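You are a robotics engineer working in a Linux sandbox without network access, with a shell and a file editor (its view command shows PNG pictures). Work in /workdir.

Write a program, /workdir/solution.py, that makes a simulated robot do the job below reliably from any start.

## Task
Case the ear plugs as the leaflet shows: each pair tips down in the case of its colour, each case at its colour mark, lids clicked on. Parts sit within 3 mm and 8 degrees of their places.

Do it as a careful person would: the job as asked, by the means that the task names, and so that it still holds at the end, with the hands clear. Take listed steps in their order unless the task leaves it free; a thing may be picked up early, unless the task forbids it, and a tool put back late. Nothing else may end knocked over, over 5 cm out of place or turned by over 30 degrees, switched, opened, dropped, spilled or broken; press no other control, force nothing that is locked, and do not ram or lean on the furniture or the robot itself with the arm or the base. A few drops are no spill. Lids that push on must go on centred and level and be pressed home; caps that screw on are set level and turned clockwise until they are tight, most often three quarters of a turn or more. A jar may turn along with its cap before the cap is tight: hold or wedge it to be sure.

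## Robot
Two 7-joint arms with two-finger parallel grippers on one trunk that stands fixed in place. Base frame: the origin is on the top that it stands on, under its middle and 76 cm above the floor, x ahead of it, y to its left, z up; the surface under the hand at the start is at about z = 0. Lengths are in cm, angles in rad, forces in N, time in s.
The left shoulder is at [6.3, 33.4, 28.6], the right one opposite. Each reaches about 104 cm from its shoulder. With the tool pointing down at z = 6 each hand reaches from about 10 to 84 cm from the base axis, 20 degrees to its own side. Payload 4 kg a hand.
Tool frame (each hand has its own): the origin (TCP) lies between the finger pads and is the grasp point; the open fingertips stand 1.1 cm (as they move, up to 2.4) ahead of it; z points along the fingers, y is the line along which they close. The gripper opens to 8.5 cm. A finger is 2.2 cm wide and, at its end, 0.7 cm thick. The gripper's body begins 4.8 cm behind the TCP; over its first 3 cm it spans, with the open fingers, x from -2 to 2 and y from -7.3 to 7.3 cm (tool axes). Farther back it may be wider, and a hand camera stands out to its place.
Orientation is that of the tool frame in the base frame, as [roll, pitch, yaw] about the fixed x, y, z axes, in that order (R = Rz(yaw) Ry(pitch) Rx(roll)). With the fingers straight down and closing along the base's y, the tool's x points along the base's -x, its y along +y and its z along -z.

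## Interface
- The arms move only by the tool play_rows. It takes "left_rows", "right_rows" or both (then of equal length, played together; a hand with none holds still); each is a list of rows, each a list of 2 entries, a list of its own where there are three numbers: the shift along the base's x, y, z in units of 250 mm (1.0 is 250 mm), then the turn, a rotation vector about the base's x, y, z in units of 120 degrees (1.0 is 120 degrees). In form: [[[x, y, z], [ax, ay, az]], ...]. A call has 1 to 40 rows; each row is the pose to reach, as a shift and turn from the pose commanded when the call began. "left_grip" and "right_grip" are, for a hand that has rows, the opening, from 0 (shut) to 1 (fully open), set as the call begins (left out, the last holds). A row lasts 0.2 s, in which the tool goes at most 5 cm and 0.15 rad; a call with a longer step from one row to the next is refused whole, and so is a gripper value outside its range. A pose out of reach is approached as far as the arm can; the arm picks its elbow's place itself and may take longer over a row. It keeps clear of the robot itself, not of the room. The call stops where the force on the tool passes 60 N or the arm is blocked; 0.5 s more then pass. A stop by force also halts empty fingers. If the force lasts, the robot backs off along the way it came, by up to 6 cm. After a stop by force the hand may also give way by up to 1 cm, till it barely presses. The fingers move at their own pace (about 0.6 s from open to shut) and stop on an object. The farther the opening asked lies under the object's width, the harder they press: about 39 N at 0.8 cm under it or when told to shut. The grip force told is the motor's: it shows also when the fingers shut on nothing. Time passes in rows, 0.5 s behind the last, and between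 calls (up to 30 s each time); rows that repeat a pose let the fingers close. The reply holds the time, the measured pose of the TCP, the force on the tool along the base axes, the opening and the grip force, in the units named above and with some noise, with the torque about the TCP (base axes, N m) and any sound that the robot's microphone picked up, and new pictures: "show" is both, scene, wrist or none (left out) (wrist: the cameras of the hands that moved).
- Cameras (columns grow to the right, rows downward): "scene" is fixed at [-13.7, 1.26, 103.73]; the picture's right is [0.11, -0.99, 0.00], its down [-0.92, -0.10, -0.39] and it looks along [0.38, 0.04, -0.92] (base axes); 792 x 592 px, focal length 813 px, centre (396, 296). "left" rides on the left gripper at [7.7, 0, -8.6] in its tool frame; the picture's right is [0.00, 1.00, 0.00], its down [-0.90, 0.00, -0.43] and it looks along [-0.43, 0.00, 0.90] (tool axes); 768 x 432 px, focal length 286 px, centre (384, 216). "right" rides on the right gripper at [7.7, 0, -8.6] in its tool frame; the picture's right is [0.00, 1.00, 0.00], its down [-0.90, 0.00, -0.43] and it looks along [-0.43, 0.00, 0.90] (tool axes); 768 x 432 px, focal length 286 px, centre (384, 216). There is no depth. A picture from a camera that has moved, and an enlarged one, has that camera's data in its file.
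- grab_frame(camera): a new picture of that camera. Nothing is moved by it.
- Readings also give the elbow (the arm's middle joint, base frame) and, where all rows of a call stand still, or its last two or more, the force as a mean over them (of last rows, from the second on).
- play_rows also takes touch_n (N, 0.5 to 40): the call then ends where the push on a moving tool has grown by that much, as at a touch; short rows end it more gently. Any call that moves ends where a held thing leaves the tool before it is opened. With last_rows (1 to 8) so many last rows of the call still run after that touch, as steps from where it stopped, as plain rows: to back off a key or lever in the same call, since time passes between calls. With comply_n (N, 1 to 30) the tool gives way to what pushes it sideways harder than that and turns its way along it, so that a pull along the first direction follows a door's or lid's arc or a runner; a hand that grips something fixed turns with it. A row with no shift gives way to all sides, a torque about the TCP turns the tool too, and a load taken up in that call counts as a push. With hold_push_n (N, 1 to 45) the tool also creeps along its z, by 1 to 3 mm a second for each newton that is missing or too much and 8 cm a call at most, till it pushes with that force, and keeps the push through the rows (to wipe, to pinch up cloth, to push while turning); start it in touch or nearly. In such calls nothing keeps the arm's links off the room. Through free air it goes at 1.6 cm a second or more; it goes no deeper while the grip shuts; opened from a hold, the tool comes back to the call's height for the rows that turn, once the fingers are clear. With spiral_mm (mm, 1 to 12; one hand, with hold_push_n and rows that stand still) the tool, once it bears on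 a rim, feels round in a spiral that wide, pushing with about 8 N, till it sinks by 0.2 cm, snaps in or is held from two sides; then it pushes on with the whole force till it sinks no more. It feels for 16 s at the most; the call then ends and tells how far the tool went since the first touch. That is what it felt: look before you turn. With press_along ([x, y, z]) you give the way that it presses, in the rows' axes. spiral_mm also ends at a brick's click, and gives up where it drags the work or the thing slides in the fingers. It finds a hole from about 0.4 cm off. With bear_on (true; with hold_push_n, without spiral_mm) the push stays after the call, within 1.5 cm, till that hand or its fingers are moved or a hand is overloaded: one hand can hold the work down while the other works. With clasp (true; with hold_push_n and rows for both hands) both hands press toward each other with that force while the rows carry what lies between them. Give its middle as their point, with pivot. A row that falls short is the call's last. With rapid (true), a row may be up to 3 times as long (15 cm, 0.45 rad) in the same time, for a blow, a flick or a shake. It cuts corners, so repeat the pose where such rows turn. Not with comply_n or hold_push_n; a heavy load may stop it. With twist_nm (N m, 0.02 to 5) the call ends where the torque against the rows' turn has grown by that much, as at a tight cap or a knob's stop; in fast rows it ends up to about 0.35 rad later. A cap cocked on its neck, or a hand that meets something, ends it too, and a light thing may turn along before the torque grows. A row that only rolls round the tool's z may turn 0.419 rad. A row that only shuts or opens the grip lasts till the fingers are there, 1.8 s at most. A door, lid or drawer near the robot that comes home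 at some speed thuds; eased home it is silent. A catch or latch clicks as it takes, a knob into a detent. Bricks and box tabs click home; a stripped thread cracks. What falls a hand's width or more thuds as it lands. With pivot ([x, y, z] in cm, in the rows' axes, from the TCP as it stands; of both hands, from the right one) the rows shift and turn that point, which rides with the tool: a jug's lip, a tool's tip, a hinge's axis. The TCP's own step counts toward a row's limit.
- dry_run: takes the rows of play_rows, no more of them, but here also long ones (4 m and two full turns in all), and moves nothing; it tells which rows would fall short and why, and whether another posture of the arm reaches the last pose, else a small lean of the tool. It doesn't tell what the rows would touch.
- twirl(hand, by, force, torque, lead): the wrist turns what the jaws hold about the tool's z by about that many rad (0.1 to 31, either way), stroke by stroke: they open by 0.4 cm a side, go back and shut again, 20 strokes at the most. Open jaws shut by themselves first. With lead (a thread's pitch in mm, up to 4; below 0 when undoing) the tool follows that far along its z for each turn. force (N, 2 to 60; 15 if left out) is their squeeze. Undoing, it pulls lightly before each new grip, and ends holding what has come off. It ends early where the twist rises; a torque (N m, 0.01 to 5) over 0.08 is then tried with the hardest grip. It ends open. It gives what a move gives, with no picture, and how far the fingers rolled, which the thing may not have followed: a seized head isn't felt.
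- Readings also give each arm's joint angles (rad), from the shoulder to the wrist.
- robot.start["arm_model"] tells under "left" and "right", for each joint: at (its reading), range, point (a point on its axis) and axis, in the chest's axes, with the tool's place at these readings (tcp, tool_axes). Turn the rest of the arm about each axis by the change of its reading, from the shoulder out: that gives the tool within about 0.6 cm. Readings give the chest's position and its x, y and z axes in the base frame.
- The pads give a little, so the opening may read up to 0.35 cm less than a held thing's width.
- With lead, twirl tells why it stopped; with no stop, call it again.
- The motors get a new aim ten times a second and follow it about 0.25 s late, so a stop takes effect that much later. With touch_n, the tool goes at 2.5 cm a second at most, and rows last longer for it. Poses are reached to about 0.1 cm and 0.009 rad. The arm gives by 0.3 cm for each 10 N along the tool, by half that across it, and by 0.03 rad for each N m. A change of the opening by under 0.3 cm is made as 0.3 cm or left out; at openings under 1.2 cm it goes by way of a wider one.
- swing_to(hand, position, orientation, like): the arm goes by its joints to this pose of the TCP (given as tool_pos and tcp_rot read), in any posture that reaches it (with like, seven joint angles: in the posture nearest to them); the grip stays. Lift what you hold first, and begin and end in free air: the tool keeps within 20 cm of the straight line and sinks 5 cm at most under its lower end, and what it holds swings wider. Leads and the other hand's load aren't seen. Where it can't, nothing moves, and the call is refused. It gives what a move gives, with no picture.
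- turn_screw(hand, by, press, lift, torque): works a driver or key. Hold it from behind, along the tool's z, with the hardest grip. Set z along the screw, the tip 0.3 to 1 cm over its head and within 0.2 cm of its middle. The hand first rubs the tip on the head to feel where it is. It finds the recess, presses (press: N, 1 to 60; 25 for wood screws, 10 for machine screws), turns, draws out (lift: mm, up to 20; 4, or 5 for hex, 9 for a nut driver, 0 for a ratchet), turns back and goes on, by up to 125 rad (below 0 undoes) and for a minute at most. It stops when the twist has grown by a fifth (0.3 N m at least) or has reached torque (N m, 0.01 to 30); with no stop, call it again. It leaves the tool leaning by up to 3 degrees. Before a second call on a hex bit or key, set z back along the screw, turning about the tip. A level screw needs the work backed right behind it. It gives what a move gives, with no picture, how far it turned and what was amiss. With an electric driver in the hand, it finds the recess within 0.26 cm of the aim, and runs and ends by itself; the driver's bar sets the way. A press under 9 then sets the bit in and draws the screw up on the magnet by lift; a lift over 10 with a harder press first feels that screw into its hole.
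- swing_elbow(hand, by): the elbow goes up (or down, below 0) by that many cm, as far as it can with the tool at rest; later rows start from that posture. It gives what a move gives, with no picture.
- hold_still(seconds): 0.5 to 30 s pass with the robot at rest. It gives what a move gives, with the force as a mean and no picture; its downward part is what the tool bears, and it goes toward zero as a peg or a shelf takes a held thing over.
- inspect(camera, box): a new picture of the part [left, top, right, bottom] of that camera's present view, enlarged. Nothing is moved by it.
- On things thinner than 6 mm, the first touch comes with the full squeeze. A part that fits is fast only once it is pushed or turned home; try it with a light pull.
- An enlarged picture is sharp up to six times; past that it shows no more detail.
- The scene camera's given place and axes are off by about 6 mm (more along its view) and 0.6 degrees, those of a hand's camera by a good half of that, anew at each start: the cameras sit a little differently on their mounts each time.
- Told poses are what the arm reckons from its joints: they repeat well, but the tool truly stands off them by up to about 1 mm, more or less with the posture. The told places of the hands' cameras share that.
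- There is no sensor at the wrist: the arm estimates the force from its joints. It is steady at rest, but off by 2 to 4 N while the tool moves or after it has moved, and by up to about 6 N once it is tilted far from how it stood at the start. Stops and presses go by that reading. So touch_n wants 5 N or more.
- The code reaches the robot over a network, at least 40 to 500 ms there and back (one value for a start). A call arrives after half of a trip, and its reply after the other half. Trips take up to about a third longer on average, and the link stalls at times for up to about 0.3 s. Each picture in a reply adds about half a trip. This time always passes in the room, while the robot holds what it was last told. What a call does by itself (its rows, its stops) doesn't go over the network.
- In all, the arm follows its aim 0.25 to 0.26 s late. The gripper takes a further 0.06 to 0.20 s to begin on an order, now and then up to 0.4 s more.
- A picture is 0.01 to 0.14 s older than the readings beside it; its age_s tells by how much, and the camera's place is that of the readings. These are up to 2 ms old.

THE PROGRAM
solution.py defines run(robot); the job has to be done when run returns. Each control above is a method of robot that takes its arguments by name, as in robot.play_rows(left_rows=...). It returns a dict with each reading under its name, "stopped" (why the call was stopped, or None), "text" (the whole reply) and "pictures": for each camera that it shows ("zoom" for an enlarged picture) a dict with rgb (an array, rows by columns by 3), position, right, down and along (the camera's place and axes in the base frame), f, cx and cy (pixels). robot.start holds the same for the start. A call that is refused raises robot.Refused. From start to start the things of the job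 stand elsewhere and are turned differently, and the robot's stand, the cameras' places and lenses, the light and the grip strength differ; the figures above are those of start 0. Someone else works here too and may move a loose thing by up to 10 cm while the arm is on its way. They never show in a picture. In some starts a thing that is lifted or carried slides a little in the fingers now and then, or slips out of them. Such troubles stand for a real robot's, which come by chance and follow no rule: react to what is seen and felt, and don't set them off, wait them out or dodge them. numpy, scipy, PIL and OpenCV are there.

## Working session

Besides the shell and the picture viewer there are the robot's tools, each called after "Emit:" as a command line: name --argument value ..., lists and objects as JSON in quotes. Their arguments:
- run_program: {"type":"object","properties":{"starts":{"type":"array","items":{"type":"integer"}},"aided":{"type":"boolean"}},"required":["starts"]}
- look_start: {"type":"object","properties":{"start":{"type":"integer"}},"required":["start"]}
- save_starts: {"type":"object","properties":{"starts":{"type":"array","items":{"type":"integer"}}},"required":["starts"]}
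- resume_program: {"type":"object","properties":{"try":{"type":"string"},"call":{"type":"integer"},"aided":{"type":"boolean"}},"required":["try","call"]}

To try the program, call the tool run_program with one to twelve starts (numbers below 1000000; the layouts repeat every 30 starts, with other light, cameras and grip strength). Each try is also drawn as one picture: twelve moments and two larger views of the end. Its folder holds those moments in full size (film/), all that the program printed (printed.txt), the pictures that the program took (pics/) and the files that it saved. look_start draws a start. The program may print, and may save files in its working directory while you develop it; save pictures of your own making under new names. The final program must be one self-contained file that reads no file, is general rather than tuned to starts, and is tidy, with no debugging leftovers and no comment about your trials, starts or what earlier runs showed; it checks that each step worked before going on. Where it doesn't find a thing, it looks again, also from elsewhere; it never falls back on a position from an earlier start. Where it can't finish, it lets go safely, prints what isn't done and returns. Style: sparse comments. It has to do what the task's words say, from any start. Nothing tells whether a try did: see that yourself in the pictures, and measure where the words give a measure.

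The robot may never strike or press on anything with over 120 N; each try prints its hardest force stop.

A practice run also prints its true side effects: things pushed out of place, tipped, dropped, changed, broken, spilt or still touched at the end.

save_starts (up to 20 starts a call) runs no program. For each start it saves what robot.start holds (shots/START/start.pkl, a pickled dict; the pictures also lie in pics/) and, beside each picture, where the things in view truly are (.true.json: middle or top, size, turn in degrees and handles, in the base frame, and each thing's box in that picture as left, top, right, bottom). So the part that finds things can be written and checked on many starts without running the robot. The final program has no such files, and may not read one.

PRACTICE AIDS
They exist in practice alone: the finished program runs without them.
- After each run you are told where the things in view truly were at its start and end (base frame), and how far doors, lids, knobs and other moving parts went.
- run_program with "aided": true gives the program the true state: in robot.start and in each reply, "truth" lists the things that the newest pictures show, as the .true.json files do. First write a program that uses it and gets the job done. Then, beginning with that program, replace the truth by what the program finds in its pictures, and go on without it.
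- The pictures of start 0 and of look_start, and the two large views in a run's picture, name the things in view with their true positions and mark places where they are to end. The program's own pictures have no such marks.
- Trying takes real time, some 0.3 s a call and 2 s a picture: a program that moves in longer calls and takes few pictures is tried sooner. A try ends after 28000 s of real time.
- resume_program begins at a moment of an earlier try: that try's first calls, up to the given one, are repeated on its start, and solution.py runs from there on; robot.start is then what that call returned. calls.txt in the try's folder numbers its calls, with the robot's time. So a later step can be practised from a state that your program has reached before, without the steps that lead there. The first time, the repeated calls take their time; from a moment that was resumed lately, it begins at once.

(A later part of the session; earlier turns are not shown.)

Emit:
run_program --starts '[12,15,17,14,23,27]' --aided true

```text
start 12: the program ran to its end; ended at 316 s after 289 calls; force stops 0; side effects: none; picture: runs/019_start12/film.png
truly, at the start (base frame, cm): sample case middle [20.2, 38.2, 2.1], turned 106.0 degrees; sample ear plug middle [17.5, -22.5, 2.4], turned -159.0 degrees; sample ear plug middle [24.0, -14.7, 2.4], turned -86.0 degrees; sample case middle [28.2, 22.9, 2.1], turned -42.0 degrees; sample ear plug middle [14.0, -11.6, 0.6], turned 102.0 degrees; sample ear plug middle [31.4, -29.4, 2.4], turned -147.0 degrees; sample case middle [29.8, 37.4, 2.1], turned -122.0 degrees; sample ear plug middle [21.3, -26.6, 2.6], turned -90.0 degrees; sample ear plug middle [30.1, -20.5, 2.4], turned -138.0 degrees; sample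 case middle [14.5, 20.9, 1.8], turned -162.0 degrees; sample ear plug middle [17.9, -18.6, 2.4], turned 173.0 degrees; sample ear plug middle [33.5, -22.6, 2.4], turned -91.0 degrees; sample case lid middle [35.3, 18.2, 2.1], turned -86.0 degrees; sample case lid middle [35.3, 9.4, 2.1], turned -96.0 degrees; sample case lid middle [37.8, 0.3, 2.1], turned 94.0 degrees; sample case lid middle [38.6, -7.2, 2.1], turned 66.0 degrees
truly, at the end (base frame, cm): sample case middle [25.5, 14.3, 3.5], turned 90.0 degrees; sample ear plug middle [25.5, 15.4, 4.4], turned -162.0 degrees; sample ear plug middle [25.5, 13.1, 4.4], turned -172.0 degrees; sample case middle [25.5, 8.1, 3.5], turned -90.0 degrees; sample ear plug middle [14.0, -11.6, 0.6], turned 102.0 degrees; sample ear plug middle [25.5, 9.3, 4.4], turned -134.0 degrees; sample case middle [25.5, 1.9, 3.5], turned -90.0 degrees; sample ear plug middle [21.3, -26.6, 2.6], turned -90.0 degrees; sample ear plug middle [30.1, -20.5, 2.4], turned -138.0 degrees; sample case middle [25.5, -4.3, 3.5], turned -90.0 degrees; sample ear plug middle [17.9, -18.6, 2.4], turned 173.0 degrees; sample ear plug middle [33.5, -22.6, 2.4], turned -91.0 degrees; sample case lid middle [35.3, 18.2, 2.1], turned -86.0 degrees; sample case lid middle [35.3, 9.4, 2.1], turned -96.0 degrees; sample case lid middle [37.8, 0.3, 2.1], turned 94.0 degrees; sample case lid middle [38.6, -7.2, 2.1], turned 66.0 degrees
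truly, parts that move: right mouse button slides from 0 (shut) to 1 (open) mm: -0 at the start, -0 to -0 on the way, -0 at the end; mouse wheel turns from 0 (shut) to 360 (open) degrees: -0 at the start, -0 to -0 on the way, -0 at the end
red case: the red case isn't where it was
teal plug: there is no free way
teal plug: there is no free way
teal plug: there is no free way
CRASH

start 15: the program ran to its end; ended at 373 s after 269 calls; force stops 0; side effects: none; picture: runs/019_start15/film.png
truly, at the start (base frame, cm): sample case middle [18.2, 26.2, 2.1], turned -4.0 degrees; sample ear plug middle [19.3, -32.3, 2.4], turned 165.0 degrees; sample ear plug middle [31.3, -25.0, 1.5], turned 110.0 degrees; sample case middle [26.1, 14.4, 2.1], turned -15.0 degrees; sample ear plug middle [22.0, -21.4, 2.4], turned -173.0 degrees; sample ear plug middle [28.5, -40.9, 1.5], turned -165.0 degrees; sample case middle [26.6, 27.3, 2.1], turned 84.0 degrees; sample ear plug middle [23.3, -37.0, 2.4], turned 165.0 degrees; sample ear plug middle [32.4, -29.5, 2.4], turned -99.0 degrees; sample case middle [13.9, 16.1, 1.7], turned 66.0 degrees; sample ear plug middle [17.4, -28.9, 2.4], turned 80.0 degrees; sample ear plug middle [31.3, -33.9, 2.4], turned -165.0 degrees; sample case lid middle [35.3, 8.2, 2.1], turned -86.0 degrees; sample case lid middle [35.3, -0.6, 2.1], turned -96.0 degrees; sample case lid middle [35.3, -9.4, 2.1], turned -87.0 degrees; sample case lid middle [35.3, -18.2, 2.1], turned -92.0 degrees
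truly, at the end (base frame, cm): sample case middle [25.5, 4.3, 3.5], turned 90.0 degrees; sample ear plug middle [19.3, -32.3, 2.4], turned 165.0 degrees; sample ear plug middle [25.5, 5.5, 4.4], turned -137.0 degrees; sample case middle [25.5, -1.9, 3.5], turned -90.0 degrees; sample ear plug middle [22.0, -21.4, 2.4], turned -173.0 degrees; sample ear plug middle [28.5, -40.9, 1.5], turned -165.0 degrees; sample case middle [25.5, -8.1, 3.5], turned 90.0 degrees; sample ear plug middle [23.3, -37.0, 2.4], turned 165.0 degrees; sample ear plug middle [32.4, -29.5, 2.4], turned -99.0 degrees; sample case middle [25.5, -14.3, 3.5], turned 90.0 degrees; sample ear plug middle [17.4, -28.9, 2.4], turned 80.0 degrees; sample ear plug middle [31.3, -33.9, 2.4], turned -165.0 degrees; sample case lid middle [35.3, 8.2, 2.1], turned -86.0 degrees; sample case lid middle [35.3, -0.6, 2.1], turned -96.0 degrees; sample case lid middle [35.3, -18.2, 2.1], turned -92.0 degrees; camera cable middle [36.4, -58.1, 13.2]
teal case: the teal case isn't where it was
red plug: the red plug can't be got at
red plug: the red plug can't be got at
red plug: the red plug can't be got at
CRASH

start 17: the program ran to its end; ended at 721 s after 533 calls; force stops 0; side effects: sampler plug white is still touched; picture: runs/019_start17/film.png
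truly, at the start (base frame, cm): sample case middle [16.2, 35.2, 2.1], turned -140.0 degrees; sample ear plug middle [21.3, -22.4, 2.6], turned -90.0 degrees; sample ear plug middle [25.7, -11.9, 2.4], turned -81.0 degrees; sample case middle [30.3, 25.8, 2.1], turned -1.0 degrees; sample ear plug middle [28.4, -31.3, 1.5], turned -118.0 degrees; sample case middle [25.2, 37.0, 2.1], turned -25.0 degrees; sample ear plug middle [14.0, -30.2, 0.6], turned 118.0 degrees; sample ear plug middle [27.7, -18.2, 2.6], turned -90.0 degrees; sample case middle [19.7, 26.4, 2.1], turned 21.0 degrees; sample ear plug middle [17.1, -15.9, 2.4], turned -36.0 degrees; sample ear plug middle [24.1, -22.2, 2.4], turned -116.0 degrees; sample case lid middle [33.5, 19.9, 2.1], turned -180.0 degrees; sample case lid middle [33.9, 6.4, 2.1], turned -48.0 degrees; sample case lid middle [32.9, -2.0, 2.1], turned -174.0 degrees; sample case lid middle [40.0, -10.3, 1.9], turned 53.0 degrees; sampler leaflet middle [51.0, 18.5, 13.3], turned -90.0 degrees
truly, at the end (base frame, cm): sample case middle [25.6, 14.4, 3.5], turned -90.0 degrees; sample case middle [25.5, 8.1, 3.5], turned -90.0 degrees; sample ear plug middle [25.5, 7.0, 4.4], turned -91.0 degrees; sample ear plug middle [25.5, 9.3, 4.4], turned -117.0 degrees; sample case middle [25.5, 1.9, 3.5], turned 90.0 degrees; sample ear plug middle [25.5, 0.8, 4.4], turned 99.0 degrees; sample ear plug middle [25.5, 3.1, 4.4], turned -91.0 degrees; sample case middle [25.4, -4.3, 3.5], turned 90.0 degrees; sample ear plug middle [25.5, -3.8, 4.9], turned 1.0 degrees; sample ear plug middle [25.5, -3.1, 10.4], turned 158.0 degrees; sample case lid middle [33.5, 19.9, 2.1], turned -180.0 degrees; sample case lid middle [33.9,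 6.4, 2.1], turned -48.0 degrees; sample case lid middle [32.9, -2.0, 2.1], turned -174.0 degrees; sample case lid middle [40.1, -10.3, 1.9], turned 53.0 degrees; grey parts board middle [27.5, 5.0, 1.4], turned -90.0 degrees; sample stand middle [24.3, 5.0, 2.0], turned -90.0 degrees
truly, parts that move: right mouse button slides from 0 (shut) to 1 (open) mm: -0 at the start, -0 to -0 on the way, -0 at the end; left mouse button slides from 0 (shut) to 1 (open) mm: -0 at the start, -0 to -0 on the way, -0 at the end
purple plug: the purple plug can't be got at
white plug: the white plug doesn't go home
white plug: the white plug doesn't go home
white plug: the white plug doesn't go home
CRASH

start 14: the program ran to its end; ended at 778 s after 575 calls; force stops 0; side effects: none; picture: runs/019_start14/film.png
truly, at the start (base frame, cm): sample case middle [21.9, 30.3, 2.1], turned -150.0 degrees; sample ear plug middle [22.1, -28.7, 2.4], turned -57.0 degrees; sample ear plug middle [35.2, -16.5, 2.4], turned -14.0 degrees; sample case middle [34.9, 21.7, 2.1], turned -12.0 degrees; sample ear plug middle [21.8, -16.8, 2.4], turned -78.0 degrees; sample ear plug middle [30.1, -36.6, 0.6], turned 4.0 degrees; sample case middle [32.8, 31.6, 2.1], turned 165.0 degrees; sample ear plug middle [19.9, -33.9, 1.5], turned -31.0 degrees; sample ear plug middle [32.7, -23.2, 2.6], turned -90.0 degrees; sample case middle [19.8, 21.2, 1.9], turned -170.0 degrees; sample ear plug middle [22.6, -19.8, 1.5], turned -94.0 degrees; sample ear plug middle [29.0, -27.4, 2.4], turned -47.0 degrees; sample case lid middle [40.3, 13.2, 2.1], turned -86.0 degrees; sample case lid middle [40.3, 4.4, 2.1], turned -96.0 degrees; sample case lid middle [40.3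, -4.4, 2.1], turned -87.0 degrees; sample case lid middle [41.7, -14.4, 2.1], turned 136.0 degrees
truly, at the end (base frame, cm): sample case middle [30.4, 9.3, 3.5], turned -90.0 degrees; sample ear plug middle [30.4, 8.1, 4.4], turned -134.0 degrees; sample case middle [30.5, 3.1, 3.5], turned -90.0 degrees; sample ear plug middle [30.4, 4.2, 4.4], turned -75.0 degrees; sample ear plug middle [26.8, 11.3, 3.7], turned 134.0 degrees; sample case middle [30.5, -3.1, 3.5], turned 90.0 degrees; sample ear plug middle [19.9, -33.9, 1.5], turned -31.0 degrees; sample ear plug middle [32.7, -23.2, 2.6], turned -90.0 degrees; sample case middle [30.5, -9.3, 3.5], turned 90.0 degrees; sample ear plug middle [22.6, -19.8, 1.5], turned -94.0 degrees; sample ear plug middle [29.0, -27.4, 2.4], turned -47.0 degrees; sample case lid middle [40.3, 13.2, 2.1], turned -86.0 degrees; sample case lid middle [40.3, 4.4, 2.1], turned -96.0 degrees; sample case lid middle [40.3, -4.4, 2.1], turned -87.0 degrees; sample case lid middle [41.7, -14.4, 2.1], turned 136.0 degrees; camera cable middle [41.4, -53.1, 13.2]
teal plug: the teal plug slipped out
teal plug: the left arm didn't get there: stopped in row 10 (left hand): the held thing left the tool; the commanded pose is now the measured one
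teal plug: no teal plug is in sight
teal plug: no teal plug is in sight
CRASH

start 23: the program ran to its end; ended at 687 s after 531 calls; force stops 0; side effects: none; picture: runs/019_start23/film.png
truly, at the start (base frame, cm): sample case middle [25.2, 33.0, 2.1], turned -83.0 degrees; sample ear plug middle [22.4, -25.9, 2.4], turned 110.0 degrees; sample ear plug middle [32.7, -19.0, 2.6], turned -90.0 degrees; sample case middle [32.4, 20.4, 2.1], turned -101.0 degrees; sample ear plug middle [29.0, -16.9, 2.4], turned -124.0 degrees; sample ear plug middle [31.2, -36.6, 0.6], turned -167.0 degrees; sample case middle [37.0, 30.2, 2.1], turned -79.0 degrees; sample ear plug middle [22.7, -29.5, 1.5], turned 137.0 degrees; sample ear plug middle [32.7, -23.2, 2.6], turned -90.0 degrees; sample case middle [20.0, 25.0, 2.0], turned 17.0 degrees; sample ear plug middle [22.9, -22.3, 2.4], turned 141.0 degrees; sample ear plug middle [37.8, -24.9, 2.4], turned 139.0 degrees; sample case lid middle [40.0, 16.6, 2.1], turned 96.0 degrees; sample case lid middle [40.3, 4.4, 2.1], turned -96.0 degrees; sample case lid middle [40.3, -4.4, 2.1], turned -87.0 degrees; sample case lid middle [40.3, -13.2, 2.1], turned -92.0 degrees
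truly, at the end (base frame, cm): sample case middle [30.5, 9.3, 3.5], turned -90.0 degrees; sample ear plug middle [30.4, 10.4, 4.4], turned 107.0 degrees; sample ear plug middle [30.5, 8.1, 4.4], turned -90.0 degrees; sample case middle [30.5, 3.1, 3.5], turned -90.0 degrees; sample ear plug middle [30.5, 4.2, 4.4], turned -48.0 degrees; sample ear plug middle [30.5, 1.9, 4.4], turned 48.0 degrees; sample case middle [30.4, -3.2, 3.5], turned -90.0 degrees; sample ear plug middle [30.4, -4.3, 4.4], turned 119.0 degrees; sample ear plug middle [30.4, -2.0, 4.4], turned -76.0 degrees; sample case middle [30.4, -9.3, 3.5], turned 90.0 degrees; sample ear plug middle [30.4, -10.5, 4.4], turned 56.0 degrees; sample ear plug middle [30.4, -8.2, 4.4], turned 136.0 degrees; sample case lid middle [30.5, 9.3, 5.3], turned 90.0 degrees; sample case lid middle [30.5, 3.1, 5.3], turned -90.0 degrees; sample case lid middle [30.4, -3.2, 5.3], turned -91.0 degrees; sample case lid middle [30.4, -9.3, 5.3], turned -90.0 degrees
truly, parts that move: right mouse button slides from 0 (shut) to 1 (open) mm: -0 at the start, -0 to -0 on the way, -0 at the end
All done.

start 27: the program ran to its end; ended at 294 s after 229 calls; force stops 0; side effects: sampler case red is still touched; picture: runs/019_start27/film.png
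truly, at the start (base frame, cm): sample case middle [14.2, 26.3, 1.8], turned 148.0 degrees; sample ear plug middle [21.3, -32.4, 2.6], turned -90.0 degrees; sample ear plug middle [24.1, -26.5, 2.4], turned -159.0 degrees; sample case middle [24.3, 12.6, 2.1], turned 84.0 degrees; sample ear plug middle [14.0, -20.8, 0.6], turned -94.0 degrees; sample ear plug middle [27.9, -40.8, 1.5], turned -86.0 degrees; sample case middle [27.6, 20.4, 2.1], turned -167.0 degrees; sample ear plug middle [14.6, -38.3, 1.5], turned -127.0 degrees; sample ear plug middle [27.7, -28.2, 2.6], turned -90.0 degrees; sample case middle [15.7, 15.1, 2.1], turned -30.0 degrees; sample ear plug middle [32.7, -33.9, 2.4], turned 93.0 degrees; sample case lid middle [35.3, 8.2, 2.1], turned -86.0 degrees; sample case lid middle [35.3, -0.6, 2.1], turned -96.0 degrees; sample case lid middle [35.3, -9.4, 2.1], turned -87.0 degrees; sample case lid middle [35.3, -18.2, 2.1], turned -92.0 degrees; sampler leaflet middle [51.0, 8.5, 13.3], turned -90.0 degrees
truly, at the end (base frame, cm): sample case middle [25.4, 4.4, 7.6], turned 90.0 degrees; sample ear plug middle [21.3, -32.4, 2.6], turned -90.0 degrees; sample case middle [24.3, 12.6, 2.1], turned 84.0 degrees; sample ear plug middle [14.0, -20.8, 0.6], turned -95.0 degrees; sample ear plug middle [27.9, -40.8, 1.5], turned -86.0 degrees; sample case middle [27.6, 20.4, 2.1], turned -167.0 degrees; sample ear plug middle [14.6, -38.3, 1.5], turned -127.0 degrees; sample case middle [15.7, 15.1, 2.1], turned -30.0 degrees; sample ear plug middle [32.7, -33.9, 2.4], turned 93.0 degrees; sample case lid middle [35.3, 8.2, 2.1], turned -86.0 degrees; sample case lid middle [35.3, -0.6, 2.1], turned -96.0 degrees; sample case lid middle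 [35.3, -9.4, 2.1], turned -87.0 degrees; sample case lid middle [35.3, -18.2, 2.1], turned -92.0 degrees; sample stand middle [24.3, -5.0, 2.0], turned -90.0 degrees; grey parts board middle [27.5, -5.0, 1.4], turned -90.0 degrees; sampler leaflet middle [51.0, 8.5, 13.3], turned -90.0 degrees
red case: the red case doesn't go home
red case: the red case doesn't go home
red case: the red case doesn't go home
red case: the red case doesn't go home
CRASH
```

```bash
cd /workdir; python3 sm.py 019
```

```text
## 019_start12 [289 313s] cpu 40
 50 red case: seen red case [20.08 38.25 2.14] tilt 0 sc 0.51 | err [-2.22 6.85 0.04] ttilt 0 dyaw 0.3
 50 red case: FAIL the red case isn't where it was w 4.72
 277 teal plug: FAIL there is no free way w 1.6
 282 teal plug: plan left direct cost 4.9 open 2.0 at [ 14.1 -11.7 0.6] head -358>-90 lean 30>50
 283 teal plug: FAIL there is no free way w 1.6
 288 teal plug: plan left direct cost 5.0 open 2.0 at [ 14.1 -11.7 0.6] head -178>-270 lean 30>50
 289 teal plug: FAIL there is no free way w 1.6
 289 teal plug: ABORT
## 019_start14 [575 778s] cpu 73
 62 red case: .  [[-0.1, 0.4, -1.8]] ["stopped in row 6 (right hand): touch
 62 red case: lower short 0.41 off [0.02 0.01] stand [29.26 0.03]
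 145 white case: .  [[1.0, -0.7, -0.1]] ["stopped in row 7 (right hand): touch
 280 red plug: held red plug [22.62 8.14 7.82] tilt 0 sc 0.52 | err [ 0.02 0.14 -0.18] ttilt 0 dyaw 0.0 moved [-0.01 -0. -0.31] w 0.53
 312 teal plug: plan left ASIDE cost 2.3 open 2.7 at [ 30.1 -36.6 0.6] head -262>-90 lean 10>10
 328 teal plug: .  [[-1.3, 1.2, 0.7]] ["stopped in row 7 (left hand): touch
 328 teal plug: FAIL the teal plug slipped out w 0.53
 329 teal plug: .  [[-0.7, 0.7, -0.7]] ["stopped in row 2 (left hand): touch
 364 teal plug: plan left direct cost 5.8 open 2.0 at [33.3 19.8 1.5] head -269>-270 lean 50>30
 377 teal plug: .  [[-0.3, 0.6, 1.2]] ['stopped in row 10 (left hand): the held thing left the tool
 377 teal plug: FAIL the left arm didn't get there: stopped in row 10 (left hand): the held thing left the tool
 476 teal plug: FAIL no teal plug is in sight w 8.52
 575 teal plug: FAIL no teal plug is in sight w 8.52
 575 teal plug: ABORT
## 019_start15 [269 372s] cpu 70
 58 red case: held red case [17.71 4.31 6.59] tilt 0 sc 0.87 | err [ 0.01 0.01 -0.11] ttilt 0 dyaw 0.1 moved [-0.03 0. -0.45] w 3.19
 73 teal case: seen teal case [25.94 14.36 2.29] tilt 15 sc 0.04 | err [-6.96 -3.14 0.19] ttilt 0 dyaw 84.8
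 73 teal case: FAIL the teal case isn't where it was w 4.67
 208 red plug: plan left direct cost 4.4 open 2.0 at [ 31.3 -25. 1.5] head -351>-270 lean 30>50
 229 red plug: FAIL the red plug can't be got at w 1.6
 249 red plug: FAIL the red plug can't be got at w 8.47
 269 red plug: FAIL the red plug can't be got at w 8.47
 269 red plug: ABORT
## 019_start17 [533 721s] cpu 103
 291 purple plug: FAIL the purple plug can't be got at w 1.61
 313 purple plug: plan left ASIDE cost 2.4 open 2.7 at [ 14.1 -30.1 0.6] head -162>-180 lean 20>20
 328 purple plug: .  [[0.8, 0.7, 0.0]] ["stopped in row 7 (left hand): touch
 338 purple plug: plan right direct cost 6.8 open 2.0 at [24.5 25.9 1.6] head -184>-225 lean 31>50
 375 white plug: held white plug [17.86 -3.24 7.93] tilt 34 sc 0.65 | err [ 0.06 -0.14 -0.27] ttilt 0 dyaw 0.0 moved [ 0.01 -0.99 0.02] w 0.53
 379 white plug: .  [[1.5, -2.6, 3.2]] ["stopped in row 4 (right hand): touch
 379 white plug: lower short 0.81 off [0.06 0.01] stand [24.33 5.07]
 384 white plug: held white plug [31. -3.1 7.87] tilt 0 sc 0.50 | err [ 0. 0.1 -0.63] ttilt 34 dyaw 0.0 moved [-0. 0. -0.33] w 0.53
 388 white plug: .  [[0.6, -0.8, 5.0]] ["stopped in row 6 (right hand): touch
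 388 white plug: lower short 0.38 off [-0.09 -0.1 ] stand [24.33 5.07]
 393 white plug: held white plug [31.05 -3.02 8.11] tilt 0 sc 0.49 | err [ 0.05 0.08 -0.79] ttilt 34 dyaw 0.0 moved [ 0. 0. -0.11] w 0.53
 397 white plug: .  [[1.7, -3.4, 4.4]] ["stopped in row 6 (right hand): touch
 397 white plug: lower short 0.37 off [-0.04 0.08] stand [24.33 5.07]
 398 white plug: FAIL the white plug doesn't go home w 0.53
 450 white plug: .  [[0.7, -2.6, 2.6]] ["stopped in row 9 (right hand): touch
 471 white plug: .  [[1.9, 0.1, 4.0]] ["stopped in row 5 (right hand): touch
 471 white plug: lower short 1.99 off [0.19 0.01] stand [24.33 5.07]
 479 white plug: .  [[1.0, 0.3, 4.4]] ["stopped in row 5 (right hand): touch
 479 white plug: lower short 1.99 off [-0.04 0.02] stand [24.33 5.07]
 487 white plug: .  [[2.2, 1.2, 3.1]] ["stopped in row 5 (right hand): touch
 487 white plug: lower short 2.07 off [-0.09 0.02] stand [24.33 5.07]
 488 white plug: FAIL the white plug doesn't go home w 0.53
 493 white plug: .  [[1.9, -0.4, 1.0]] ["stopped in row 7 (right hand): touch
 513 white plug: held white plug [17.79 -3.06 8.18] tilt 0 sc 0.24 | err [-0.01 -0.06 -0.12] ttilt 0 dyaw 0.0 moved [ 0. 0. -0.09] w 0.53
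 516 white plug: .  [[1.4, -0.5, 3.6]] ["stopped in row 5 (right hand): touch
 516 white plug: lower short 1.93 off [-0.07 0.04] stand [24.33 5.07]
 521 white plug: held white plug [17.91 -3.09 8.13] tilt 0 sc 0.25 | err [ 0.01 0.01 -0.27] ttilt 0 dyaw 0.0 moved [ 0. 0. -0.1] w 0.53
 524 white plug: .  [[0.9, -0.9, 3.1]] ["stopped in row 5 (right hand): touch
 524 white plug: lower short 1.81 off [ 0.12 -0.01] stand [24.33 5.07]
 532 white plug: .  [[1.2, 0.2, 1.6]] ["stopped in row 5 (right hand): touch
 532 white plug: lower short 1.94 off [-0.06 0.06] stand [24.33 5.07]
 533 white plug: FAIL the white plug doesn't go home w 0.53
 533 white plug: ABORT
## 019_start23 [531 687s] cpu 77
 249 teal plug: plan left ASIDE cost 2.4 open 2.7 at [ 31. -36.6 0.6] head -267>-90 lean 10>10
 266 teal plug: .  [[-0.4, 1.5, 0.5]] ["stopped in row 8 (left hand): touch
 278 teal plug: plan left direct cost 4.8 open 2.0 at [29.3 20.9 1.6] head -90>-90 lean 50>30
 327 purple plug: plan left ASIDE cost 1.6 open 2.7 at [ 22.5 -29.5 1.5] head -169>-180 lean 0>0
 342 purple plug: .  [[0.2, -0.3, -0.3]] ["stopped in row 9 (left hand): touch
 352 purple plug: plan right direct cost 5.5 open 2.0 at [29.3 20.9 1.6] head -180>-225 lean 30>50
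 419 white plug: held white plug [ 22.64 -10.56 8.22] tilt 0 sc 0.21 | err [-0.06 0.04 -0.08] ttilt 1 dyaw 0.0 moved [-0.01 -0. -0.07] w 0.51
## 019_start27 [229 294s] cpu 11
 63 red case: .  [[2.2, -0.4, 0.5]] ["stopped in row 6 (right hand): touch
 63 red case: lower short 0.59 off [0. 0.02] stand [24.24 -4.92]
 72 red case: .  [[2.8, -0.3, 1.2]] ["stopped in row 6 (right hand): touch
 72 red case: lower short 0.58 off [-0.03 -0.04] stand [24.24 -4.92]
 81 red case: .  [[0.8, -1.2, 1.6]] ["stopped in row 5 (right hand): touch
 81 red case: lower short 0.63 off [ 0.04 -0.01] stand [24.24 -4.92]
 82 red case: FAIL the red case doesn't go home w 3.19
 87 red case: .  [[1.5, 0.2, 1.5]] ["stopped in row 9 (right hand): touch
 111 red case: .  [[3.4, -1.8, 1.0]] ["stopped in row 5 (right hand): touch
 111 red case: lower short 0.56 off [ 0. -0.04] stand [24.24 -4.92]
 120 red case: .  [[2.3, -1.9, 1.9]] ["stopped in row 6 (right hand): touch
 120 red case: lower short 0.59 off [-0. -0.01] stand [24.24 -4.92]
 129 red case: .  [[1.8, -0.6, 2.7]] ["stopped in row 5 (right hand): touch
 129 red case: lower short 0.64 off [-0. -0.] stand [24.24 -4.92]
 130 red case: FAIL the red case doesn't go home w 3.19
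 135 red case: .  [[1.6, -1.2, 3.0]] ["stopped in row 9 (right hand): touch
 160 red case: .  [[3.4, -0.3, 1.1]] ["stopped in row 6 (right hand): touch
 160 red case: lower short 0.56 off [-0.01 -0.06] stand [24.24 -4.92]
 169 red case: .  [[1.4, 0.3, -0.4]] ["stopped in row 6 (right hand): touch
 169 red case: lower short 0.56 off [-0.01 0.01] stand [24.24 -4.92]
 178 red case: .  [[1.1, -1.4, 0.9]] ["stopped in row 6 (right hand): touch
 178 red case: lower short 0.58 off [-0. -0.02] stand [24.24 -4.92]
 179 red case: FAIL the red case doesn't go home w 3.19
 184 red case: .  [[2.7, -0.9, 0.4]] ["stopped in row 10 (right hand): touch
 192 red case: plan right direct cost 4.3 open 4.7 at [14.2 26.6 1.8] head -210>-270 lean 11>20
 210 red case: .  [[2.3, -1.0, 1.9]] ["stopped in row 5 (right hand): touch
 210 red case: lower short 0.57 off [ 0.08 -0.02] stand [24.24 -4.92]
 219 red case: .  [[1.7, -0.3, 0.6]] ["stopped in row 5 (right hand): touch
 219 red case: lower short 0.63 off [-0.07 0.05] stand [24.24 -4.92]
 228 red case: .  [[0.9, -0.6, 1.5]] ["stopped in row 6 (right hand): touch
 228 red case: lower short 0.51 off [ 0.02 -0.05] stand [24.24 -4.92]
 229 red case: FAIL the red case doesn't go home w 3.19
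 229 red case: ABORT
```

```bash
cd /workdir && wc -l src/*.py && cat src/g_job.py
```

```text
   78 src/a_geom.py
  129 src/b_parts.py
  183 src/c_vision.py
  237 src/d_find.py
  125 src/e_arm.py
  135 src/f_plan.py
  440 src/g_job.py
   55 src/x_collect.py
   77 src/x_debug.py
   26 src/x_survey.py
 1485 total


# ---------------------------------------------------------------- the job

@dataclass(eq=False)
class Step:
    """One part to put in its place. The place is given in the stand's frame."""
    kind: str
    colour: str
    case: str
    place: np.ndarray
    done: bool = False


class Job:
    def __init__(self, robot):
        self.arms = [Arm(robot, "right"), Arm(robot, "left")]
        self.arm = self.stand = self.board = self.leaflet = None
        self.steps, self.loose, self.failures = [], [], []
        self.held = self.held_pose = self.held_width = None
        self.stands = {}
        self.surveys = {arm: 0 for arm in self.arms}
        self.last_seen = {}

    # ---- what stands where

    def placed(self):
        return [Thing(step.kind, step.colour, self.stand @ step.place) for step in self.steps if step.done]

    def columns(self, top):
        return [pose((*arm.shoulder[:2], 0)) @ B for arm in self.arms for B in drum(4.8, (0, top))]

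    def obstacles(self, spared=None, margin=0.12):
        """Everything the hand must keep off. What lies beyond the board's surroundings counts as taken."""
        boxes = [box((-99, 199), (-199, 199), (-9, 0)), *grown(self.columns(34) + [MAST], 0.3)]
        if self.board is not None:
            beyond = self.board @ BEYOND
            boxes += [*(beyond if spared is None else beyond[gaps(spared.boxes, beyond) > 1]),
                      *self.board @ np.array(BOARD.boxes), self.stand @ STAND.boxes[0]]
            boxes += [B for thing in self.loose + self.placed() if thing is not spared for B in thing.boxes]
        if self.leaflet is not None:
            boxes += [*grown(self.leaflet @ LEAFLET.boxes[0], 0.4)]
        return grown(boxes, margin)

    # ---- getting about

    def load(self):
        return np.zeros((0, 4, 4)) if self.held is None else self.held_pose @ np.array(self.held.shape.boxes)

    def travel(self, target, opening=None, spared=None):
        """Goes to a pose in free air by the shortest of some ways, if need be through the air over the stand."""
        arm, obstacles = self.arm, self.obstacles(spared)
        body = np.concatenate([gripper(arm.opening), gripper(opening or arm.opening), self.load()])
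        x, y = self.stand[:2, 3]
        routes = []
        for level in (7.5, 11, 16) if self.held is None else (4.9, 5.6, 6.8, 7.5, 11, 16):
            ends = [shifted(T, Z * max(0, level - lowest(T @ body))) for T in (arm.aim, target)]
            stops = [[T] + [pose((x, np.clip(T[1, 3], y - d, y + d), T[2, 3]), T[:3, :3]) for d in (10, 99)] for T in ends]
            for a, b in itertools.product(*stops):
                route = [ends[0], a, b, ends[1], target]
                routes.append((3 * level + norm(np.diff([T[:3, 3] for T in route], axis=0)).sum(), route))
        for _, route in sorted(routes, key=lambda option: option[0]):
            way = arm.path(route, 2.0)[len(arm.path(route[:1], 2.0)):]
            wanted = np.minimum(0.6, gaps([T @ body for T in (route[0], target)], obstacles) - 0.05)
            if (gaps([T @ body for T in way], obstacles) > wanted).all() and arm.reaches(*route):
                return arm.move(*route, step=4.0 if self.held is None else 3.0, opening=opening)
        raise Failed("there is no free way")

    def over_stand(self, x, y, z, heading, lean=0):
        return pose((self.stand[0, 3] + x, self.stand[1, 3] + y, z), tool_axes(rad(heading), rad(lean)))

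    def use(self, arm):
        """Makes this arm the one at work, with the other parked."""
        if arm is not self.arm:
            self.put_arm_away()
            arm.unpark(self.stand[:3, 3])
            self.arm = arm
            arm.move(self.over_stand(1, 0, 30, 90 * arm.side))
        if arm not in self.stands:
            self.calibrate()
        self.stand = self.stands[arm]

    def put_arm_away(self):
        if not self.arm.parked:
            self.travel(self.over_stand(1, 0, 24, 90 * self.arm.side), FULL_OPENING)
            self.arm.park()

    # ---- looking

    def find_stand(self):
        arm = self.arm
        for x, y in ((27, 0), (27, -12), (27, 12), (34, 0), (22, 0)):
            high = pose((x, y, max(24, arm.aim[2, 3])), tool_axes(arm.side * np.pi / 2, rad(10)))
            arm.move(shifted(arm.aim, Z * (high[2, 3] - arm.aim[2, 3])), high, opening=FULL_OPENING)
            arm.move(shifted(high, Z * (24 - high[2, 3])))
            stand, score = spot_stand(arm.look())
            if score > 0.55:
                self.stand = stand
                return
        raise Failed("the stand isn't in sight")

    def calibrate(self):
        arm, home = self.arm, 90 * self.arm.side
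        for height in (9.5, 11.5, 13):
            views, arm.mount = [], np.eye(4)
            for x, y, z, heading, lean in ((6, 8, 23, -home, 0), (0, -4, height, -home, 0), (1, 0, height + 3, 180, 0),
                                           (0, -6, height, home, 0), (2, 5, height, home, 0), (6, -4, 16, home, 25)):
                T = self.over_stand(x, y * arm.side, z, heading, lean)
                if arm.reaches(T):
                    arm.move(T, opening=FULL_OPENING)
                    views.append(arm.look().without([B for thing in self.placed() for B in thing.boxes], 0.5))
            stand, score = calibrate(arm, self.stand, views)
            if score > 0.6:
                self.stand = self.stands[arm] = stand
                arm.calibrated = True
                return views
            self.find_stand()
        raise Failed("the hand's camera doesn't make out the stand")

    def list_steps(self, views):
        """The leaflet's order: cases, then the pairs of plugs, then the lids. The marks tell the places."""
        strength = np.zeros((4, 4))
        for view, (k, y) in itertools.product(views, enumerate(PLACES)):
            rgb, seen = view.sample(view.project([apply(self.stand, [(MARK_X, y + d, 0) for d in (-1, 0, 1)])]))
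            strength[k, :3] += [np.sum(cue(rgb, colour) * seen) for colour in COLOURS[:3]]
        order = max(itertools.permutations(range(4)), key=lambda order: strength[order, range(4)].sum())
        seats = {colour: pose((POCKET_X, PLACES[k], -POCKET_DEPTH), turn(Z * np.pi / 2))
                 for colour, k in zip(COLOURS, order)}
        self.steps = [Step("case", c, c, seats[c]) for c in COLOURS]
        self.steps += [Step("plug", c, c, seats[c] @ pose((x, 0, PLUG_SEAT))) for c in COLOURS for x in (HOLE_X, -HOLE_X)]
        self.steps += [Step("lid", "clear", c, seats[c] @ pose(Z * LID_SEAT)) for c in COLOURS]

    def survey(self, arm):
        """Looks over the half of the bench across from this arm, from other places each time."""
        self.use(arm)
        turn_no, views = self.surveys[arm], []
        self.surveys[arm] += 1
        for k in range(6):
            T = self.over_stand(-3 if (k + turn_no) % 2 else 7, -arm.side * (7.5 * k - 2 + 3 * (turn_no % 3)),
                                (16, 18, 14)[turn_no % 3], 90 * arm.side, 25)
            if arm.strain(T) < 1 and arm.reaches(T):
                arm.move(T) if views else self.travel(T, FULL_OPENING)
                views.append(arm.look())
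        if self.board is None:
            self.board = fit(BOARD, self.stand @ pose((3.2, 0, BOARD_TOP - STAND_TOP)), views, "any", (1, 0.6, 0.3), FLAT)[0]
        if self.leaflet is None:
            self.leaflet = find_leaflet(self.stand, views)
        self.take_stock(views, np.sort(self.stand[1, 3] + arm.side * np.array([12, -52])))

    def take_stock(self, views, span):
        chart = Chart((7, self.stand[0, 3] + 27), span)
        screens = self.columns(18) + ([] if self.leaflet is None else [self.leaflet @ LEAFLET.boxes[0]])
        allowed = ~chart.covered(screens, 0.2)
        views = [view.without(screens, 0.3) for view in views]
        marks = {step.colour: [self.stand @ box((MARK_X - 0.45, MARK_X + 0.45), step.place[1, 3] + np.array([-2.5, 2.5]),
                                               (-0.01, 0.01))] for step in self.steps[:4]}
        found, placed = [], self.placed()
        for kind, colour in dict.fromkeys((step.kind, step.colour) for step in self.steps):
            count = sum(not step.done for step in self.steps if (step.kind, step.colour) == (kind, colour))
            if count:
                alike = (colour,) if kind != "lid" else ("white", "clear")
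                known = [B for thing in found + placed if thing.colour in alike for B in thing.boxes]
                known += marks.get(colour, [self.stand @ STAND.boxes[0]]) if kind != "case" else []
                found += search(kind, colour, count, chart, [view.without(known, 0.25) for view in views], allowed)
        self.loose = found + [thing for thing in self.loose if not span[0] + 9 < thing.centre[1] < span[1] - 9
                              and all(norm(thing.centre - other.centre) > 1.2 for other in found)]

    def candidates(self, step):
        """The loose things that would do for a step. Looks for them till one is known."""
        name = f"{step.colour} {step.kind}"
        hint = self.last_seen.get(name)
        order = sorted(self.arms, key=lambda arm: self.surveys[arm] if hint is None
                       else arm.side * (hint[1] - self.stand[1, 3]))
        for least, arm in itertools.product((0.6, 0.0), [None] + order):
            if arm is not None:
                self.survey(arm)
            things = [thing for thing in self.loose if thing.name == name and thing.score > least]
            if things:
                return things
        raise Failed(f"no {name} is in sight")

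    def lose(self, thing, why):
        self.last_seen[thing.name] = thing.centre
        self.loose = [other for other in self.loose if other is not thing]
        raise Failed(f"the {thing.name} {why}")

    # ---- choosing a way

    def seat_goals(self, step, grasp):
        if not grasp.seats:
            return []
        seat = self.stand @ step.place
        if step.kind != "plug":
            return [(seat @ pose(R=turn(Z * a)), 0) for a in (0, np.pi)]
        pads = lowest(grasp.pose @ fingers(grasp.width)[:2])
        drop = max(0.25, 2.05 - pads)
        closing = np.arctan2(grasp.pose[1, 1], grasp.pose[0, 1])
        return [(seat @ pose(Z * drop, turn(Z * (a - closing))), drop + 0.5 * abs(np.cos(a)))
                for a in rad((90, 270, 45, 135, 225, 315, 0, 180)) if drop < 1.15]

    def spare_goals(self, thing, spots, grasp):
        """Poses on a free spot of the board, the thing turned a quarter toward upright if it had tumbled."""
        up, closing = thing.pose[2, :3], grasp.pose[:3, 1]
        if thing.kind == "plug":
            ups = [] if grasp.seats and thing.tilt > rad(45) else [up]
        else:
            ups = [Z] if up[2] > -0.7 else [np.cross(closing, Z), np.cross(Z, closing)]
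        goals = []
        for up, spot, a in itertools.product(ups, spots, rad((0, 90, 180, 270))):
            R = turn(swing(up, Z))
            T = pose(spot, turn(Z * (a - heading_of(R @ grasp.pose[:3, :3]))) @ R)
            foot = apply(T, np.vstack(thing.shape.pieces))[:, 2].min()
            T = shifted(T, spot - np.r_[apply(T, Z * thing.shape.middle)[:2], foot - 0.05])
            tilt = angle(T[:3, :3] @ grasp.pose[:3, 2], -Z)
            if tilt < rad(62) and abs(up @ closing) < 0.2:
                goals.append((T, (tilt / rad(50)) ** 2 + abs(up[0]) * (thing.kind != "plug")))
        return goals

    def free_spots(self, thing):
        obstacles = self.obstacles(thing)
        spots = [apply(self.board, (x, y, 0)) for x in (-7, -3, 1, 5) for y in range(-30, 31, 3)]
        room = [gaps(pose(spot) @ box((-2.5, 2.5), (-2.5, 2.5), (FAR, FAR + 1)), obstacles).min() for spot in spots]
        return [spots[k] for k in np.argsort(np.round(np.negative(room), 1) + 0.01 * norm(spots - self.stand[:3, 3]))[:3]]

    def reluctance(self, arm, pick):
        """The cost of changing arms, and of trying again much the same as has failed."""
        changes = [inv(pick) @ plan.pick for plan in self.failures if plan.arm is arm]
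        return 1.5 * (arm is not self.arm) + sum(norm(T[:3, 3]) < 3 and norm(rotvec(T[:3, :3])) < 0.5 for T in changes)

    def leads_on(self, step, plan, known):
        """Whether a plug that is put aside can be seated from there."""
        key = tuple(plan.goal[:3, 2:].round(1).flat)
        if step.kind == "plug" and key not in known:
            there = tidied(Thing(step.kind, step.colour, plan.goal))
            ways = plans(there, partial(self.seat_goals, step), self.obstacles(plan.thing), self.arms, lambda *_: 0)
            known[key] = len({id(way.grasp) for way in ways}) > 3
        return known.get(key, True)

    def choose(self, step):
        """The best plan that an arm can carry out, and whether it ends in the step's place."""
        things = self.candidates(step)
        for direct in (True, False):
            options, stand, known = [], self.stand, {}
            for thing in things:
                spots = [] if direct else self.free_spots(thing)
                goals = partial(self.seat_goals, step) if direct else partial(self.spare_goals, thing, spots)
                options += plans(thing, goals, self.obstacles(thing), self.arms, self.reluctance)
            options.sort(key=lambda plan: plan.cost - 2 * plan.thing.score)
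            for arm in dict.fromkeys(plan.arm for plan in options):
                own = (plan for plan in options if plan.arm is arm and (direct or self.leads_on(step, plan, known)))
                out_of_reach = []
                for plan in itertools.islice((plan for plan in own if id(plan.grasp) not in out_of_reach), 20):
                    self.use(arm)
                    pick, place = ([backed_off(T, by) for by in (7, 0, 7)] for T in (plan.pick, plan.goal @ plan.grasp.pose))
                    if not arm.reaches(shifted(arm.aim, Z * 5), *pick):
                        out_of_reach.append(id(plan.grasp))
                    elif arm.reaches(shifted(arm.aim, Z * 5), *pick, *place):
                        plan.goal = self.stand @ inv(stand) @ plan.goal
                        return plan, direct
        self.lose(things[0], "can't be got at")

    # ---- handling

    def clear_pose(self, centre, offsets, spared=None):
        """The pose shifted by the offset that leaves most room and is in reach, else the pose itself."""
        body = np.concatenate([gripper(self.arm.opening), self.load()])
        obstacles = self.obstacles(spared)
        options = [(min(1.5, gaps(T @ body, obstacles).min()), T) for T in map(partial(shifted, centre), offsets)]
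        return next((T for room, T in sorted(options, key=lambda option: -option[0]) if room > 0.5
                     and self.arm.strain(T) < 0.9 and self.arm.reaches(shifted(self.arm.aim, Z * 5), T)), centre)

    def line_up(self, plan):
        """Hovers over the thing and measures it from there; false if the plan no longer fits."""
        arm, thing = self.arm, plan.thing
        aside = 3.5 * unit(np.cross(plan.pick[:3, 1], Z))
        self.travel(self.clear_pose(backed_off(plan.pick, 7), (aside, -aside), thing), plan.opening, thing)
        views = [arm.look(thing.centre, 9)]
        if thing.score < 0.6 and measure(thing, views).score < 0.6:
            self.lose(thing, "isn't where it seemed to be")
        arm.move(backed_off(plan.pick, HOVER))
        views.append(arm.look(thing.centre, 8))
        seen = measure(thing, views)
        if agreement(thing.shape, seen.pose, views[1:], thing.colour) < 0.5:
            self.lose(thing, "isn't where it was")
        planned = plan.pick
        thing.pose, thing.score = seen.pose, seen.score
        change = inv(planned) @ plan.pick
        return (norm(change[:3, 3]) < 1.2 and norm(rotvec(change[:3, :3])) < rad(14)
                and crowding(plan.pick, plan.grasp.width, plan.opening, self.obstacles(thing, 0.03)) < np.inf)

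    def take(self, plan):
        arm, thing, pick = self.arm, plan.thing, plan.pick
        arm.move(backed_off(pick, HOVER - 0.5))
        arm.attempt(backed_off(pick, 0.6), pick, step=0.45, touch_n=8)
        if norm(arm.pose[:3, 3] - pick[:3, 3]) < 0.3:
            arm.grip(0)
        if abs(arm.opening - plan.grasp.width) > 0.2 + 0.07 * plan.grasp.width:
            arm.grip(plan.opening)
            arm.move(backed_off(arm.aim, HOVER + 1), step=1.5)
            self.lose(thing, "wasn't caught")
        self.loose.remove(thing)
        self.held, self.held_pose, self.held_width = thing, inv(plan.grasp.pose), plan.grasp.width
        self.held_pose[[0, 2], 3] = (inv(arm.pose) @ thing.pose @ plan.grasp.twist)[[0, 2], 3]
        arm.move(shifted(arm.aim, Z * HOVER), step=1.5)

    def check_hold(self):
        """Measures how the thing sits between the fingers by now."""
        arm, thing = self.arm, self.held
        T = arm.pose @ self.held_pose
        view = arm.look(apply(T, Z * thing.shape.middle), 5 if thing.kind == "plug" else 8)
        self.held_pose = inv(arm.pose) @ measure_held(thing, T, view)

    def check_stand(self):
        """Makes sure that the stand hasn't been moved, as far as it is in sight."""
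        screens = [B for thing in self.placed() for B in thing.boxes] + list(self.arm.pose @ self.load())
        view = self.arm.look().without(screens, 0.2)
        if find_edges(STAND, self.stand, view, "any", 0.1)[4] > 0.25:
            stand, score = fit(STAND, self.stand, [view], "any", (0.35, 0.2, 0.12, 0.1), (1, 1, 1e-3, 1e-4, 1e-4, 0.01))
            if score < 0.4 or norm(stand[:3, 3] - self.stand[:3, 3]) > 0.3:
                self.stands = {}
                raise Failed("the stand has moved")

    def lower(self, T, past):
        """Lowers the held thing to a pose, feeling for a touch. Gives how far above that pose it came to rest."""
        arm, place = self.arm, T @ inv(self.held_pose)
        arm.move(shifted(place, Z * HOVER), step=2.0)
        if arm.attempt(shifted(place, Z * 1.0), step=0.5, touch_n=8):
            arm.attempt(shifted(place, -Z * past), step=0.2, touch_n=8)
        self.mind_load()
        return arm.pose[2, 3] - place[2, 3]

    def mind_load(self):
        if self.arm.opening < self.held_width - 0.2 - 0.12 * self.held_width:
            raise Failed(f"the {self.held.name} slipped out")

    def let_go(self):
        arm, thing = self.arm, self.held
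        self.held = None
        arm.grip(self.held_width + 1)
        arm.move(shifted(arm.aim, Z * (HOVER + 0.5)), step=1.5)
        return thing

    def press(self):
        """Presses straight down till the lid clicks; false if it doesn't."""
        arm = self.arm
        for force in (30, 40):
            start = arm.aim
            arm.attempt(shifted(start, -Z * force / 13), step=0.2, touch_n=force)
            heard = arm.reply["text"]
            arm.attempt(pose((*start[:2, 3], arm.pose[2, 3]), start[:3, :3]))
            if "snap" in heard or "click" in heard:
                return True
        return False

    def put_in(self, step, plan):
        arm = self.arm
        for attempt in range(3):
            above = shifted(plan.goal @ inv(self.held_pose), Z * HOVER)
            self.travel(self.clear_pose(above, (-7.7 * X, 5.5 * X)))
            self.check_hold()
            self.check_stand()
            short = self.lower(plan.goal, {"case": 0.15, "plug": 0.0, "lid": 0.3}[step.kind])
            if (short < 0.65 and self.press()) if step.kind == "lid" else short < 0.33:
                break
            arm.move(shifted(arm.aim, Z * HOVER), step=1.5)
        else:
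            raise Failed(f"the {self.held.name} doesn't go home")
        thing = self.let_go()
        if not self.sits(step):
            thing.pose = plan.goal
            self.lose(thing, "doesn't sit right")
        step.done = True

    def sits(self, step):
        """Whether the hand's camera sees the step's part in its place."""
        seat = self.stand @ step.place
        shape, colour, least = {"case": (CASE, step.colour, 0.4), "plug": (STEM, "any", 0.72),
                                "lid": (LID, "any", 0.6)}[step.kind]
        view = self.arm.look(apply(seat, Z * shape.middle), 7)
        T, score = fit(shape, seat, [view], colour, (0.25, 0.15, 0.1, 0.07), (0.3, 0.3, 1e-3, 1e-4, 1e-4, 0.05))
        return score > least and norm(T[:3, 3] - seat[:3, 3]) < 0.35

    def put_aside(self, goal):
        self.travel(shifted(goal @ inv(self.held_pose), Z * HOVER))
        self.lower(goal, 0.8)
        thing = self.let_go()
        thing.pose = goal
        self.loose.append(thing)

    def recover(self):
        """Empties the hand, setting down what it holds, and raises it."""
        arm, thing = self.arm, self.held
        if thing is not None:
            try:
                self.mind_load()
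                self.put_aside(thing.pose)
            except Failed:
                self.last_seen[thing.name], self.held = arm.pose[:3, 3], None
                if arm.opening > 0.2:
                    arm.attempt(shifted(arm.aim, -Z * arm.aim[2, 3]), step=0.5, touch_n=7)
                    arm.grip(arm.opening + 1)
        if not arm.parked:
            arm.attempt(shifted(arm.aim, Z * max(0, 12 - arm.aim[2, 3])), step=2.0)

    def carry_out(self, step):
        self.failures = []
        for _ in range(12):
            plan = None
            try:
                plan, direct = self.choose(step)
                if self.line_up(plan):
                    self.take(plan)
                    self.put_in(step, plan) if direct else self.put_aside(plan.goal)
            except Failed as failure:
                print(f"{step.case} {step.kind}: {failure}")
                self.failures += [] if plan is None else [plan]
                self.recover()
            if step.done:
                return

    def work(self):
        self.arms[1].park()
        self.find_stand()
        self.list_steps(self.calibrate())
        self.survey(self.arm)
        for k, step in enumerate(self.steps):
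            if all(other.done for other in self.steps[:k] if other.case == step.case and other.kind != step.kind):
                self.carry_out(step)
        self.put_arm_away()


def run(robot):
    job = Job(robot)
    try:
        job.work()
    except Failed as failure:
        print(f"Stopped: {failure}.")
    undone = [f"{step.case} {step.kind}" for step in job.steps if not step.done]
    print("Not done: " + (", ".join(undone) or "everything") if undone or not job.steps else "All done.")
```

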